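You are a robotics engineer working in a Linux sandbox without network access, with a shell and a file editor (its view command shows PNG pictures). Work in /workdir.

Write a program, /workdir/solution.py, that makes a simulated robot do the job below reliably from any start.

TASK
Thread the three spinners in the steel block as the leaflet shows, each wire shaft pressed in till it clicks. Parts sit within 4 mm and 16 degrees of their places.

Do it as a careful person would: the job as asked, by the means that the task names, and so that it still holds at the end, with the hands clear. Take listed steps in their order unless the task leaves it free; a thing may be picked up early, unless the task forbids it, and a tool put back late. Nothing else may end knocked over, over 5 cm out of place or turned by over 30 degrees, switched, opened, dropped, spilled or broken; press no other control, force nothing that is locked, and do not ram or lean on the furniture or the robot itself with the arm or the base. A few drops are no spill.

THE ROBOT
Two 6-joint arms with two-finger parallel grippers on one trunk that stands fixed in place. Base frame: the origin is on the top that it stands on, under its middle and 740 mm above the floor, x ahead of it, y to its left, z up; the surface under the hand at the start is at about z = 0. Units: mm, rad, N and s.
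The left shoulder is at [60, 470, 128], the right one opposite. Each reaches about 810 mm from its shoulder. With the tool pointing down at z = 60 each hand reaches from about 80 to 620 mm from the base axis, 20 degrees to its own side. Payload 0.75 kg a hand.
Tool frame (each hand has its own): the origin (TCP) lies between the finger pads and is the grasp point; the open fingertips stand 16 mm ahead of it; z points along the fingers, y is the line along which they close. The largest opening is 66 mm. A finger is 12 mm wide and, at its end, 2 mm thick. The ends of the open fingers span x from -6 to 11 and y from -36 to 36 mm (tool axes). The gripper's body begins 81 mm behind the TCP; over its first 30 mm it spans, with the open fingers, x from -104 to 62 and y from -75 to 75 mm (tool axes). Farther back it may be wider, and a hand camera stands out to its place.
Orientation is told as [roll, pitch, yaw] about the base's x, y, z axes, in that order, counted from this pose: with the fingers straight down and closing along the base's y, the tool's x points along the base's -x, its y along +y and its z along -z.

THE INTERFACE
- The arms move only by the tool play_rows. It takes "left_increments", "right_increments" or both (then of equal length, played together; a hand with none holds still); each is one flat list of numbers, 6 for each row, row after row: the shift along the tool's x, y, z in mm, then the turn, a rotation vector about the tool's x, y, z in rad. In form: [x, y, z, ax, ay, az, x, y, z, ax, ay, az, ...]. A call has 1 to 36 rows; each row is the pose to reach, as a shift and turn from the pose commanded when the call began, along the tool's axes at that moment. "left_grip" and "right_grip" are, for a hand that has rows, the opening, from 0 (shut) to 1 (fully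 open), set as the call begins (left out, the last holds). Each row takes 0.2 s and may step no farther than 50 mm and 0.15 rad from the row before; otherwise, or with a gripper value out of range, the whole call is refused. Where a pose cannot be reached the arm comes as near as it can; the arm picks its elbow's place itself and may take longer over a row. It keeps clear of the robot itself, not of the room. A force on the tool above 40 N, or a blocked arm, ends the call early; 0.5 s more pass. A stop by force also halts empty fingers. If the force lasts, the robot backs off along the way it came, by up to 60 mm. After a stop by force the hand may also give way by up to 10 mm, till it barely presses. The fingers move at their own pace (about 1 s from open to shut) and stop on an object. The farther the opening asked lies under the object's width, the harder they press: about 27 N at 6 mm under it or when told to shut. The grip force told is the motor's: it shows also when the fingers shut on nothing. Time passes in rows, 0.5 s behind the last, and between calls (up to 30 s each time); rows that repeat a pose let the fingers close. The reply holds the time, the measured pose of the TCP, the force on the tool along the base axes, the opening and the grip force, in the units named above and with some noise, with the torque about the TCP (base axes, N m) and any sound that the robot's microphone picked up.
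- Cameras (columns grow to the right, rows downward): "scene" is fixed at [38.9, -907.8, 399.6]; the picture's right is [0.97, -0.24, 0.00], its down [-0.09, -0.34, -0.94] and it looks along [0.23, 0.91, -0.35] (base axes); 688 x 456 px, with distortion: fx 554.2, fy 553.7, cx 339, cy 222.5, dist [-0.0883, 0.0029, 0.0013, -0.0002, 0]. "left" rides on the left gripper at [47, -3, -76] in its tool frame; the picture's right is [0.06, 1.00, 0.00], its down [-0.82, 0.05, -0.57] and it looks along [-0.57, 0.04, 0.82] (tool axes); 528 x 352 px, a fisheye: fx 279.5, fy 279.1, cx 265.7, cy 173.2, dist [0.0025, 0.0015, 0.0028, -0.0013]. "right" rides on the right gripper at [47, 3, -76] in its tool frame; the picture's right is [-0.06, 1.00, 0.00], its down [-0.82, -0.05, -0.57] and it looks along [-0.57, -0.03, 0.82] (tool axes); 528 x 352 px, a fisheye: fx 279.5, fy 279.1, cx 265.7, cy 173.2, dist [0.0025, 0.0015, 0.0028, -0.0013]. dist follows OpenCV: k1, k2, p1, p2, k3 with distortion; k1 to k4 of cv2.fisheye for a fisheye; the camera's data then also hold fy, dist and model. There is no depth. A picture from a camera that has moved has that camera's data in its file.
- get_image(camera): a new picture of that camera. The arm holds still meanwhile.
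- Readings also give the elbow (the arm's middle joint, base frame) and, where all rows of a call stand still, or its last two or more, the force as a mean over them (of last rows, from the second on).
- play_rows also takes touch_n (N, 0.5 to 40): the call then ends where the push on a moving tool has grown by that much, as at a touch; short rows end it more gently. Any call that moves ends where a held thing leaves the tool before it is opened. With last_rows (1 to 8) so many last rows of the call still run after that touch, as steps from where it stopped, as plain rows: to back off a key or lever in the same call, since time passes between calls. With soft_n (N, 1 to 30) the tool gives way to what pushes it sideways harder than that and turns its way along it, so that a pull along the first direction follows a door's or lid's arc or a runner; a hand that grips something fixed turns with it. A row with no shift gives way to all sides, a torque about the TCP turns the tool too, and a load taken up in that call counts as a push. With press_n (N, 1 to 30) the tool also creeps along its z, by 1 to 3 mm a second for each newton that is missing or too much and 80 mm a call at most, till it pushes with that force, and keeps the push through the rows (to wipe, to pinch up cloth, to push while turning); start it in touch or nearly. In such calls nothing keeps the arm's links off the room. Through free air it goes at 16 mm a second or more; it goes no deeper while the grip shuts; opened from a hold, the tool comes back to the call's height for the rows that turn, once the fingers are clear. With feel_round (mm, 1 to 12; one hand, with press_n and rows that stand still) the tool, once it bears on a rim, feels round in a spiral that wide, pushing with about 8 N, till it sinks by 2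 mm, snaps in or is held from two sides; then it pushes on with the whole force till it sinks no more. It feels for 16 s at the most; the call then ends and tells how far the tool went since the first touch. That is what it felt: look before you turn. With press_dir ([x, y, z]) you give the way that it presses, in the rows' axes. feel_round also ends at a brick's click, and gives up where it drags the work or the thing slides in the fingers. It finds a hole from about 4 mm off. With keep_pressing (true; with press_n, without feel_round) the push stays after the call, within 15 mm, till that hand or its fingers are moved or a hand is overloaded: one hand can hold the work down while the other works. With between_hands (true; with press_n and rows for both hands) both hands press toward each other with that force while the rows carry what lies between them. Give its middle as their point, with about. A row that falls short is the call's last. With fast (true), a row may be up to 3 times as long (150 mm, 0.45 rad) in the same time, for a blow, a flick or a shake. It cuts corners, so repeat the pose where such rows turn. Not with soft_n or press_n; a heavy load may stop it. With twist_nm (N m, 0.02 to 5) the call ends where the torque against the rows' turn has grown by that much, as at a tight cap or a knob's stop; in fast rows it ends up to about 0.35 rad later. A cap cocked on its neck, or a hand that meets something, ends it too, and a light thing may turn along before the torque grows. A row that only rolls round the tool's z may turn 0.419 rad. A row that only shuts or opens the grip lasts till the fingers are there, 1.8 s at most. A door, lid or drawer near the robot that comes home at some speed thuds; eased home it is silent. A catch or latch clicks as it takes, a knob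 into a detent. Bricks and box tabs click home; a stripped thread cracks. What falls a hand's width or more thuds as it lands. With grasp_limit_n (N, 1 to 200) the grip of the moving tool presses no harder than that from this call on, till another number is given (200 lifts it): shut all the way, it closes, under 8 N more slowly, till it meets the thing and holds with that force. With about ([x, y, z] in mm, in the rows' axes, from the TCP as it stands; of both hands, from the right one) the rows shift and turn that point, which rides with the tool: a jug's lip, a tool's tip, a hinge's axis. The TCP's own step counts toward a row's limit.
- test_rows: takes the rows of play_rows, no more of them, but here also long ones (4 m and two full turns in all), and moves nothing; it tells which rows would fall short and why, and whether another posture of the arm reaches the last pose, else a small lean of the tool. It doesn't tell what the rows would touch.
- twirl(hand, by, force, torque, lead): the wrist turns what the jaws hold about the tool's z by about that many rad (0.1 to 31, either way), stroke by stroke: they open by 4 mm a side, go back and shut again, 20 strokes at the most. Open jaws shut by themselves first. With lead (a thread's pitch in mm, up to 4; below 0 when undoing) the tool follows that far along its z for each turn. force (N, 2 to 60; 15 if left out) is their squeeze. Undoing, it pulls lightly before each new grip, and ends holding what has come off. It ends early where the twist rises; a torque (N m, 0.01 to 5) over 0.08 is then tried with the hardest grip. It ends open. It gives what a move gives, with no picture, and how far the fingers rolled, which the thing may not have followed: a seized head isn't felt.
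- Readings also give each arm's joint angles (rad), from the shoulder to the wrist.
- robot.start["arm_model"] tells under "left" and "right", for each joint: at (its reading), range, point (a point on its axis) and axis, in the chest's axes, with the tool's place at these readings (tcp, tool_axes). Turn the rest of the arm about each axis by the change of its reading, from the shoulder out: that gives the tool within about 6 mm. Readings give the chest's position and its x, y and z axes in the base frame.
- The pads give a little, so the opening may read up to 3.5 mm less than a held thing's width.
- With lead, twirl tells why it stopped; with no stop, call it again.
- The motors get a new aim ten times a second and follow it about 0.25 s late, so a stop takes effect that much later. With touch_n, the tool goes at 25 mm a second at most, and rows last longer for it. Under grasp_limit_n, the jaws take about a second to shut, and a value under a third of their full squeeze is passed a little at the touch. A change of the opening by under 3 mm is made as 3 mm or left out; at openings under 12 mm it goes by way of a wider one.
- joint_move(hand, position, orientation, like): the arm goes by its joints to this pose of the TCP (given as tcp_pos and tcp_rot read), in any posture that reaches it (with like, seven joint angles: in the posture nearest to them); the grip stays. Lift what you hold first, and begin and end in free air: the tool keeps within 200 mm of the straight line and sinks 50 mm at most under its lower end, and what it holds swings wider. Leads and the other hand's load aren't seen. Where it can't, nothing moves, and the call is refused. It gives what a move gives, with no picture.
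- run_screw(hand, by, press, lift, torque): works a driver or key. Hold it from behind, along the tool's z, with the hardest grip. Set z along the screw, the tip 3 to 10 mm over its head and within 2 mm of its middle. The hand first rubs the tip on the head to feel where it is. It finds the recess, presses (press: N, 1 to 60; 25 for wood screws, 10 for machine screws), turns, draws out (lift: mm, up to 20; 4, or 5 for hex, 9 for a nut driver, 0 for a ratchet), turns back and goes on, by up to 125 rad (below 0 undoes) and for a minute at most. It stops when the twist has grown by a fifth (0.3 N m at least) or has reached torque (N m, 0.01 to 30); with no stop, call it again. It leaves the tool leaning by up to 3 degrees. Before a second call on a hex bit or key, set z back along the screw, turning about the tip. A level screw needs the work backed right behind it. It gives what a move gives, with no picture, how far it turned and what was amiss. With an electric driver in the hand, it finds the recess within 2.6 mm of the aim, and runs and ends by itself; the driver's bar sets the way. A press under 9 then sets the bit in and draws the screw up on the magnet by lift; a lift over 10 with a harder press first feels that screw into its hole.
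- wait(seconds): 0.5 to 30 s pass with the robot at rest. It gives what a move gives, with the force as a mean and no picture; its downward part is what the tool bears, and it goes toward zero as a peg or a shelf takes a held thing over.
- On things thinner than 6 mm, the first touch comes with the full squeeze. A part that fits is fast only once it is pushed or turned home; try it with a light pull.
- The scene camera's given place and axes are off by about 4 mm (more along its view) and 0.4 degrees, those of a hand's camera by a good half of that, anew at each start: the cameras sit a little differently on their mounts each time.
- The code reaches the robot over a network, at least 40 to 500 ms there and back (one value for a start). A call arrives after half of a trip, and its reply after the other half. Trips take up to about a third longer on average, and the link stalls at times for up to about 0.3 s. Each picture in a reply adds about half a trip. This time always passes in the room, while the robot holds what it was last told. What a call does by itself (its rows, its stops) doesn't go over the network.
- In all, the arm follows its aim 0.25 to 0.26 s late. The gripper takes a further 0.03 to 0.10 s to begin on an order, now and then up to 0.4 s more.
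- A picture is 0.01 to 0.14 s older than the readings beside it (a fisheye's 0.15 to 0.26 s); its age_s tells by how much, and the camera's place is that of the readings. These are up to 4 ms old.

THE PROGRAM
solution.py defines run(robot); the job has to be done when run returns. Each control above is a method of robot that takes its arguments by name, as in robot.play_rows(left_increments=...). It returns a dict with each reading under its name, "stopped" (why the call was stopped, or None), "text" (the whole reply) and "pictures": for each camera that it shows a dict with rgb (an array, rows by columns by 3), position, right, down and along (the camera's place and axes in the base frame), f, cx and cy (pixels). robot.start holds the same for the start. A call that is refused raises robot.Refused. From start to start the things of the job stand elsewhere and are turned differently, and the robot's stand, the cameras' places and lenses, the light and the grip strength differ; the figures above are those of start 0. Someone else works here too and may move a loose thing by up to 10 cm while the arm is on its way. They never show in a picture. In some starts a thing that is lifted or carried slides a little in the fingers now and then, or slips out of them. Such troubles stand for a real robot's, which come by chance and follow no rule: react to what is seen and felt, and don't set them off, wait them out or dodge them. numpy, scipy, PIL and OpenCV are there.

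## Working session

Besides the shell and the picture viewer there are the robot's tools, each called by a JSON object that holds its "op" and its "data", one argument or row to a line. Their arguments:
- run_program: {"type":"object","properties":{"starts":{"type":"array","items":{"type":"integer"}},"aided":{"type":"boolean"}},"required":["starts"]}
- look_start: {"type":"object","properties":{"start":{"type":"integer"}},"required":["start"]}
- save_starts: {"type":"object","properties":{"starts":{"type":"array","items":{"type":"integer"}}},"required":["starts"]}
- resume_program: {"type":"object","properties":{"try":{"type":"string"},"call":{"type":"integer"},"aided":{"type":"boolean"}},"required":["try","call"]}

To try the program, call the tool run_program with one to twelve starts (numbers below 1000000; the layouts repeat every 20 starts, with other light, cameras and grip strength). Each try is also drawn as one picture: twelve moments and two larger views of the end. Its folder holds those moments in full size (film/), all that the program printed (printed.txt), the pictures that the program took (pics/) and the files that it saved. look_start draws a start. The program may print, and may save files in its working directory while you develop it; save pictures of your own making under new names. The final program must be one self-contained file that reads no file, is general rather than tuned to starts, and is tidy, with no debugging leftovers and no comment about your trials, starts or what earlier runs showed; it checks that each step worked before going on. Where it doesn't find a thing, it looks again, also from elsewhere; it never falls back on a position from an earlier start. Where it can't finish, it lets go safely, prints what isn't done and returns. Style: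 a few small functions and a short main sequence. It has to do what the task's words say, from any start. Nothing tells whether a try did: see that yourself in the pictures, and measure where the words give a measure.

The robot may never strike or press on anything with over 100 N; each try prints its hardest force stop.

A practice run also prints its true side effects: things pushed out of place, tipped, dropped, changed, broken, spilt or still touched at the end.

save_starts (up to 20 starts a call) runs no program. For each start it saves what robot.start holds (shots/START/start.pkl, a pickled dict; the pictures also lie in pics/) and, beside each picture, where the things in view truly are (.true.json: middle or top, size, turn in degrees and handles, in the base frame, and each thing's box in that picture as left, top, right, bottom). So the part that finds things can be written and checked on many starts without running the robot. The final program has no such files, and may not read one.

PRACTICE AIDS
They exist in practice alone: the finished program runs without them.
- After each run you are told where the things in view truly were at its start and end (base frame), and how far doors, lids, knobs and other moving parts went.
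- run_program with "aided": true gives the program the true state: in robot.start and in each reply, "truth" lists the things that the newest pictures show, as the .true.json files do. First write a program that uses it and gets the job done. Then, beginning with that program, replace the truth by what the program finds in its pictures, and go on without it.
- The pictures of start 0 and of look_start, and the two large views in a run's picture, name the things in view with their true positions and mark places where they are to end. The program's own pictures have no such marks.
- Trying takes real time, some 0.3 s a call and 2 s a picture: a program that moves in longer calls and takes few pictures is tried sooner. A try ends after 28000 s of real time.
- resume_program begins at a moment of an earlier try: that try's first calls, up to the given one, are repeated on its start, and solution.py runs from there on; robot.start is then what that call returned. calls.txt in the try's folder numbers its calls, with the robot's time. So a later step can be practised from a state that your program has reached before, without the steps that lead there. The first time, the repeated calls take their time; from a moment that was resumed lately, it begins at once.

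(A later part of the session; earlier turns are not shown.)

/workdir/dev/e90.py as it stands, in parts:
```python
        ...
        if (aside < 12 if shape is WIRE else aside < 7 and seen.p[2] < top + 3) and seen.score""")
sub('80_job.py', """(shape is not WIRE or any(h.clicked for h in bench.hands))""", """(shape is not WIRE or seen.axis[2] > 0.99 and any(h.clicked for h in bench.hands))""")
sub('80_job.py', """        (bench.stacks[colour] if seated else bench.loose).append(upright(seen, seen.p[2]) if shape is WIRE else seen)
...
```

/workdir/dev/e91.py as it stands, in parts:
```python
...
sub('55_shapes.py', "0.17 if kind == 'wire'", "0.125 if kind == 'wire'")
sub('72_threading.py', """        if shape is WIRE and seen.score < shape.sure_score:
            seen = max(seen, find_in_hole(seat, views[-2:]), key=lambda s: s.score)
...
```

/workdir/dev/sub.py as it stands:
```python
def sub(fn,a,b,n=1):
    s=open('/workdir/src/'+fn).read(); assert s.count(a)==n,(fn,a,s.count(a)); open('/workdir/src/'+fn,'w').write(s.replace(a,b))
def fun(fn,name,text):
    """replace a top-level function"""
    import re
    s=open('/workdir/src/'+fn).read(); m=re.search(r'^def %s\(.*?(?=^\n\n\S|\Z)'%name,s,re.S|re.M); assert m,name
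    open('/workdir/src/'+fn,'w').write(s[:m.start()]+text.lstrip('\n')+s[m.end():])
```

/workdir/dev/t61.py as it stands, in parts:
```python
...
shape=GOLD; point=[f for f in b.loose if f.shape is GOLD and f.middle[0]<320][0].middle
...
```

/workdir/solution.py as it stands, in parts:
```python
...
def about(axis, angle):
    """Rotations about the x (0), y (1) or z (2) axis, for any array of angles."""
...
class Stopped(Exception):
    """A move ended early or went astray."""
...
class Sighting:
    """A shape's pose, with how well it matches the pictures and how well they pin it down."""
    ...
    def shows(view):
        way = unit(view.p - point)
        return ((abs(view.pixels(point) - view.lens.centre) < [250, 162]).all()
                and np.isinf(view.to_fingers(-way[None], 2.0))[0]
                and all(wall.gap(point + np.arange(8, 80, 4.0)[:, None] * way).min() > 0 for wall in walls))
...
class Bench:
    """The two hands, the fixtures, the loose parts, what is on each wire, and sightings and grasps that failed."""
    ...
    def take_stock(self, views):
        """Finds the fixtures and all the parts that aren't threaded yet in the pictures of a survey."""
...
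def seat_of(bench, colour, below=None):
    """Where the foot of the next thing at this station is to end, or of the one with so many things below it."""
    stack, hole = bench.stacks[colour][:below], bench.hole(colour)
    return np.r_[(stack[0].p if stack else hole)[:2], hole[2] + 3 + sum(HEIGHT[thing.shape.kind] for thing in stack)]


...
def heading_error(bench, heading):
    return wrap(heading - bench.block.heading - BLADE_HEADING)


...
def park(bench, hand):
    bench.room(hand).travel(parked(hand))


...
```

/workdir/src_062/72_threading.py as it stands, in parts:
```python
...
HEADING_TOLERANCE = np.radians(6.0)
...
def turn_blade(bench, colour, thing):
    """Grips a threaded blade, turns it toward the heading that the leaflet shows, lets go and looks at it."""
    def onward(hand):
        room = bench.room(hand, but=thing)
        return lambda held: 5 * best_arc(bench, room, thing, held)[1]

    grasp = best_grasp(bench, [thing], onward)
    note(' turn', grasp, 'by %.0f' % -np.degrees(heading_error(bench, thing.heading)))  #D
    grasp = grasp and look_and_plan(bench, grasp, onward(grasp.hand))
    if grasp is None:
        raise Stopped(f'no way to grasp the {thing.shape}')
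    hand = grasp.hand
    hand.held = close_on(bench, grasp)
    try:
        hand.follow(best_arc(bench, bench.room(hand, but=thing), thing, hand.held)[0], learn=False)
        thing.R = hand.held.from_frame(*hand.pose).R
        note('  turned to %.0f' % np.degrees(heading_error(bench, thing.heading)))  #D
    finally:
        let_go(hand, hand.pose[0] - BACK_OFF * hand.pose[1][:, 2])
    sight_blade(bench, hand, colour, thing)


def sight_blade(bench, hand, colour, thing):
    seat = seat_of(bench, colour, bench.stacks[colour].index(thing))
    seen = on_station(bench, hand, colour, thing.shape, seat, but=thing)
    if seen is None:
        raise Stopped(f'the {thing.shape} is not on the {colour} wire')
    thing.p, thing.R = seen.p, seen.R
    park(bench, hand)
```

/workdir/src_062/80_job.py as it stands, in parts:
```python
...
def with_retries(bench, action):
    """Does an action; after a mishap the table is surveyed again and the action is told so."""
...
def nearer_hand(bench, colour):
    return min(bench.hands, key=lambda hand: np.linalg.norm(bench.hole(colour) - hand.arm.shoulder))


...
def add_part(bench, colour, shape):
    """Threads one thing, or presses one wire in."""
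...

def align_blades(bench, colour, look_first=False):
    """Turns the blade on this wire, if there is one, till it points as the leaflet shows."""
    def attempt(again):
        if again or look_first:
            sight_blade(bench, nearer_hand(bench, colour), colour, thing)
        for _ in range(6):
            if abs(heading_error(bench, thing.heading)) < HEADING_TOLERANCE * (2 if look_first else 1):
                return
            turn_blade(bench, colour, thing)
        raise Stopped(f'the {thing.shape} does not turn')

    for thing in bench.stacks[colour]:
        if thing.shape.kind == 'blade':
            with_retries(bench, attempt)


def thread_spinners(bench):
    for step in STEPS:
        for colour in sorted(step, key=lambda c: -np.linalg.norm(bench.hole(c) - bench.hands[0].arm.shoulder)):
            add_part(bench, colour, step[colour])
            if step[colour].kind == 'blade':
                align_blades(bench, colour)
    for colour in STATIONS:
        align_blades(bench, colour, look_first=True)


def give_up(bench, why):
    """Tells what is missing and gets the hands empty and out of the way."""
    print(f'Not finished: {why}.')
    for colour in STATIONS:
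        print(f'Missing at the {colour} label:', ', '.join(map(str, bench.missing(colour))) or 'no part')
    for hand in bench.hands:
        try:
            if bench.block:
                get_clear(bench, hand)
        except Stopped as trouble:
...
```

View /workdir/pics/f328.png

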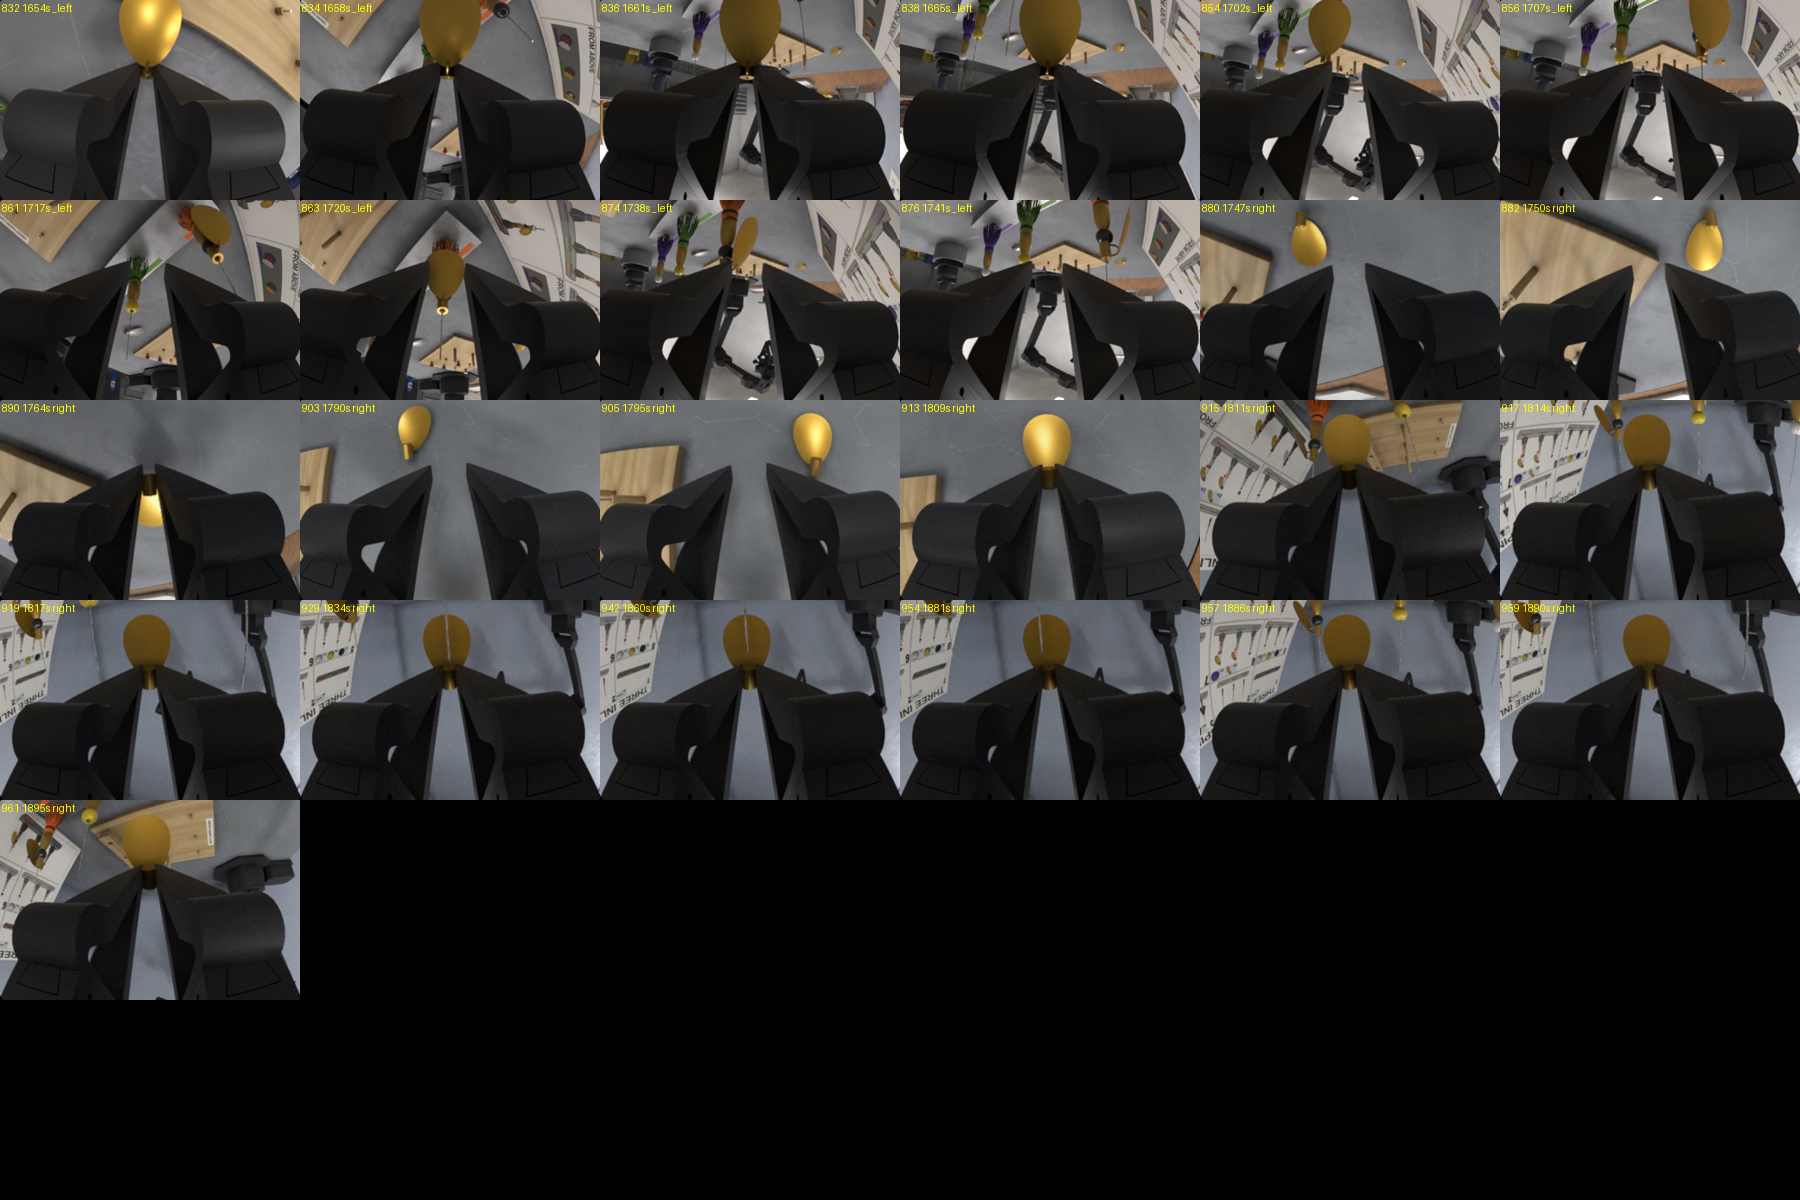

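```bash
cd /workdir && export OPENBLAS_NUM_THREADS=1 && python3 - <<'E'
import glob,re,json,os
import numpy as np
from PIL import Image, ImageDraw
d='runs/062_start328/'
t={int(l.split()[0]):float(l.split()[1]) for l in open(d+'calls.txt')}
fs=sorted((int(os.path.basename(f).split('_')[0]),f) for f in glob.glob(d+'pics/*.png'))
sel=[(n,f) for n,f in fs if 1900<t.get(n,0)<2300][:24]
W,H=396,264
im=Image.new('RGB',(4*W,6*H))
for i,(n,f) in enumerate(sel):
    a=Image.open(f).convert('RGB').resize((W,H)); ImageDraw.Draw(a).text((2,2),f'{n} {t[n]:.0f}s {f[-9:-4]}',fill='yellow'); im.paste(a,(i%4*W,i//4*H))
im.save('pics/f328.png')
E
```

```text
(no output)
```

View /workdir/pics/f328.png

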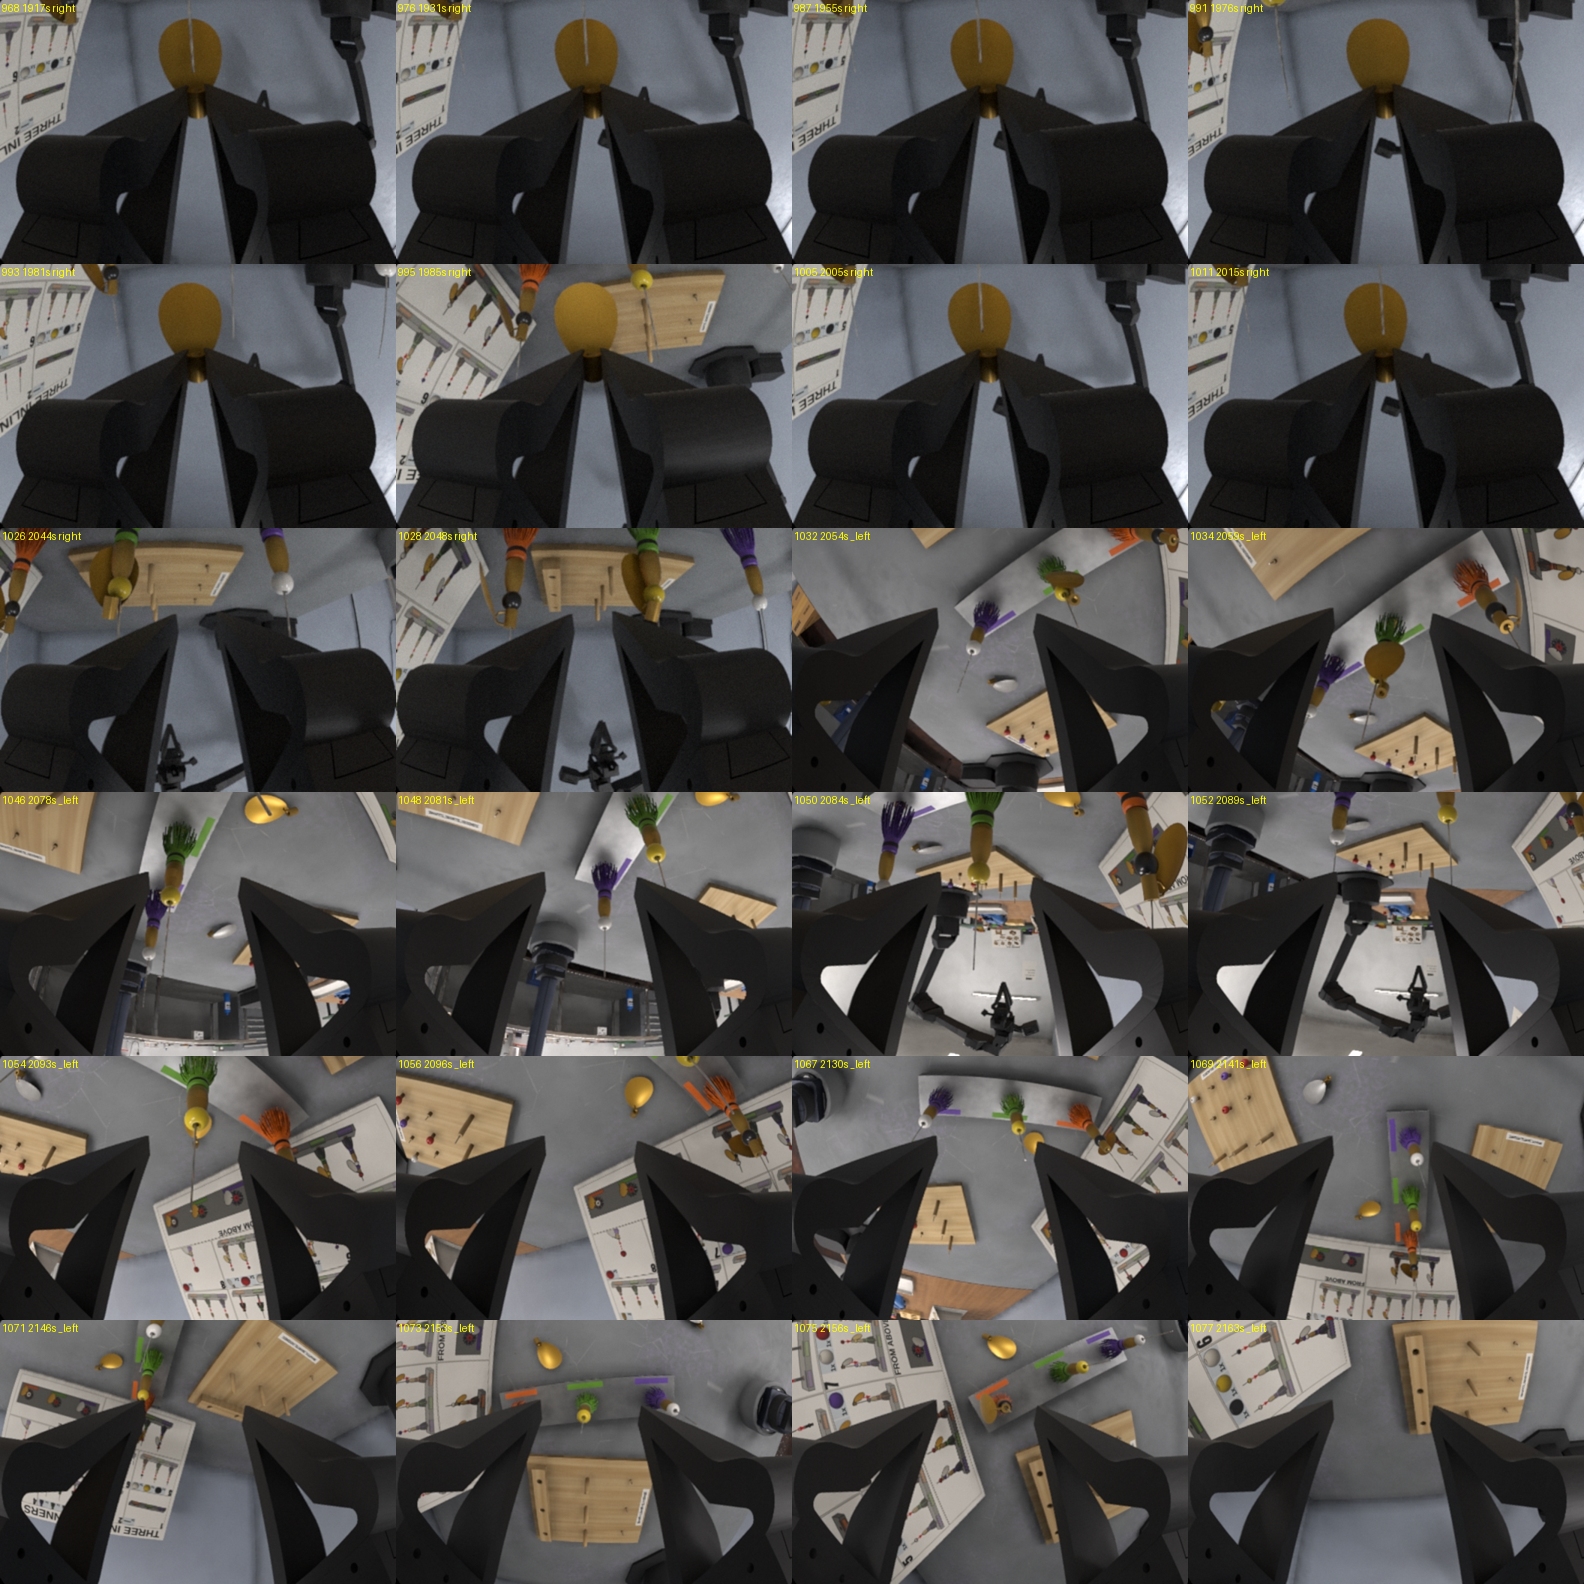

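```bash
cd /workdir && export OPENBLAS_NUM_THREADS=1 && python3 - <<'E'
import sys; sys.path.insert(0,'dev')
from sub import sub, fun
sub('72_threading.py','''    """Grips a threaded blade, turns it toward the heading that the leaflet shows, lets go and looks at it."""''',
'''    """Grips a threaded blade, turns it toward the leaflet's heading and lets go; tells whether it is still there."""''')
sub('72_threading.py','''[:, 2])
    sight_blade(bench, hand, colour, thing)
''','''[:, 2])
    return sight_blade(bench, hand, colour, thing)
''')
fun('72_threading.py','sight_blade','''
def sight_blade(bench, hand, colour, thing):
    """Updates the pose of a threaded blade; tells whether it is on its wire."""
    seat = seat_of(bench, colour, bench.stacks[colour].index(thing))
    seen = on_station(bench, hand, colour, thing.shape, seat, but=thing)
    if seen:
        thing.p, thing.R = seen.p, seen.R
    park(bench, hand)
    return seen is not None
''')
fun('80_job.py','align_blades','''
def align_blades(bench, colour, look_first=False):
    """Turns the blade on this wire, if there is one, till it points as the leaflet shows.

    A topmost blade that is not on its wire even after a new survey counts as loose again.
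    """
    def attempt(again):
        there = not (again or look_first) or sight_blade(bench, nearer_hand(bench, colour), colour, thing)
        if again and not there and thing is bench.stacks[colour][-1]:
            bench.stacks[colour].pop()
            return bench.take_stock(bench.views)
        for _ in range(6):
            if not there:
                raise Stopped(f'the {thing.shape} is not on the {colour} wire')
            if abs(heading_error(bench, thing.heading)) < HEADING_TOLERANCE * (2 if look_first else 1):
                return
            there = turn_blade(bench, colour, thing)
        raise Stopped(f'the {thing.shape} does not turn')

    for thing in bench.stacks[colour]:
        if thing.shape.kind == 'blade':
            with_retries(bench, attempt)


def add_and_align(bench, colour, shape):
    """Adds a thing and turns it if it is a blade; anew if it comes off meanwhile."""
    count = len(bench.stacks[colour])
    for _ in range(3):
        add_part(bench, colour, shape)
        if shape.kind == 'blade':
            align_blades(bench, colour)
        if len(bench.stacks[colour]) > count:
            return
    raise Stopped(f'the {shape} does not stay on the {colour} wire')
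''')
sub('80_job.py','''            add_part(bench, colour, step[colour])
            if step[colour].kind == 'blade':
                align_blades(bench, colour)
''','''            add_and_align(bench, colour, step[colour])
''')
E
./build.sh && awk 'length>120' solution.py | wc -l; grep -nE "note\(|#D|open\(|pickle|truth|traceback" solution.py; diff final_062.py solution.py
cat > /tmp/mock.py <<'E'
import sys; sys.path.insert(0,'/workdir')
import numpy as np, types, solution as S
def trial(falls):
    hands=[types.SimpleNamespace(arm=types.SimpleNamespace(shoulder=np.array([60,s*470,128.])),clicked=False) for s in (1,-1)]
    b=S.Bench(hands); b.block=S.Sighting(S.BLOCK,np.array([300,0,0.]),np.eye(3)); real={c:[] for c in S.STATIONS}; log=[]; left=[falls]
    b.take_stock=lambda v: log.append('stock'); S.start_afresh=lambda b: log.append('survey'); S.park=lambda b,h: None
    S.fetch=lambda b,c,s: (setattr(hands[0],'part',s),hands[0])[1]
    def put_on(b,h,c): real[c].append([h.part,1.0]); h.clicked=True
    S.put_on=put_on
    def on_station(b,h,c,shape,seat,but=None,lenient=True):
        k=b.stacks[c].index(but) if but else len(b.stacks[c])
        return S.Sighting(shape,seat.copy(),S.about(2,real[c][k][1]-S.heading_error(b,0.))) if len(real[c])>k else None
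    S.on_station=on_station
    def turn_blade(b,c,t):
        if c=='green' and left[0]: left[0]-=1; real[c].pop()
        else: real[c][-1][1]=0.
        return S.sight_blade(b,hands[0],c,t)
    S.turn_blade=turn_blade
    try: S.thread_spinners(b); r='done'
    except S.Stopped as e: r=str(e)
    print(falls,r,log,{c:[str(p[0]) for p in v] for c,v in real.items()}['green'],[len(v) for v in b.stacks.values()],[len(v) for v in real.values()])
for n in (0,1,2,3): trial(n)
E
python3 /tmp/mock.py
```

```text
2313 solution.py
0
2128c2128
<     """Grips a threaded blade, turns it toward the heading that the leaflet shows, lets go and looks at it."""
---
>     """Grips a threaded blade, turns it toward the leaflet's heading and lets go; tells whether it is still there."""
2144c2144
<     sight_blade(bench, hand, colour, thing)
---
>     return sight_blade(bench, hand, colour, thing)
2147a2148
>     """Updates the pose of a threaded blade; tells whether it is on its wire."""
2150,2152c2151,2152
<     if seen is None:
<         raise Stopped(f'the {thing.shape} is not on the {colour} wire')
<     thing.p, thing.R = seen.p, seen.R
---
>     if seen:
>         thing.p, thing.R = seen.p, seen.R
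2153a2154
>     return seen is not None
2250c2251,2254
<     """Turns the blade on this wire, if there is one, till it points as the leaflet shows."""
---
>     """Turns the blade on this wire, if there is one, till it points as the leaflet shows.
> 
>     A topmost blade that is not on its wire even after a new survey counts as loose again.
>     """
2252,2253c2256,2259
<         if again or look_first:
<             sight_blade(bench, nearer_hand(bench, colour), colour, thing)
---
>         there = not (again or look_first) or sight_blade(bench, nearer_hand(bench, colour), colour, thing)
>         if again and not there and thing is bench.stacks[colour][-1]:
>             bench.stacks[colour].pop()
>             return bench.take_stock(bench.views)
2254a2261,2262
>             if not there:
>                 raise Stopped(f'the {thing.shape} is not on the {colour} wire')
2257c2265
<             turn_blade(bench, colour, thing)
---
>             there = turn_blade(bench, colour, thing)
2264a2273,2284
> def add_and_align(bench, colour, shape):
>     """Adds a thing and turns it if it is a blade; anew if it comes off meanwhile."""
>     count = len(bench.stacks[colour])
>     for _ in range(3):
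>         add_part(bench, colour, shape)
>         if shape.kind == 'blade':
>             align_blades(bench, colour)
>         if len(bench.stacks[colour]) > count:
>             return
>     raise Stopped(f'the {shape} does not stay on the {colour} wire')
> 
> 
2268,2270c2288
<             add_part(bench, colour, step[colour])
<             if step[colour].kind == 'blade':
<                 align_blades(bench, colour)
---
>             add_and_align(bench, colour, step[colour])
0 done [] ['steel wire', 'green skirt', 'brass weight', 'yellow bead', 'gold blade', 'red bead'] [7, 6, 6] [7, 6, 6]
Trouble: the gold blade is not on the green wire
1 done ['survey', 'stock'] ['steel wire', 'green skirt', 'brass weight', 'yellow bead', 'gold blade', 'red bead'] [7, 6, 6] [7, 6, 6]
Trouble: the gold blade is not on the green wire
Trouble: the gold blade is not on the green wire
2 done ['survey', 'stock', 'survey', 'stock'] ['steel wire', 'green skirt', 'brass weight', 'yellow bead', 'gold blade', 'red bead'] [7, 6, 6] [7, 6, 6]
Trouble: the gold blade is not on the green wire
Trouble: the gold blade is not on the green wire
Trouble: the gold blade is not on the green wire
3 the gold blade does not stay on the green wire ['survey', 'stock', 'survey', 'stock', 'survey', 'stock'] ['steel wire', 'green skirt', 'brass weight', 'yellow bead'] [4, 4, 5] [4, 4, 5]
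```

```bash
cd /workdir && rm -rf src_063 && cp -r src src_063 && cp solution.py final_063.py
```

```text
(no output)
```

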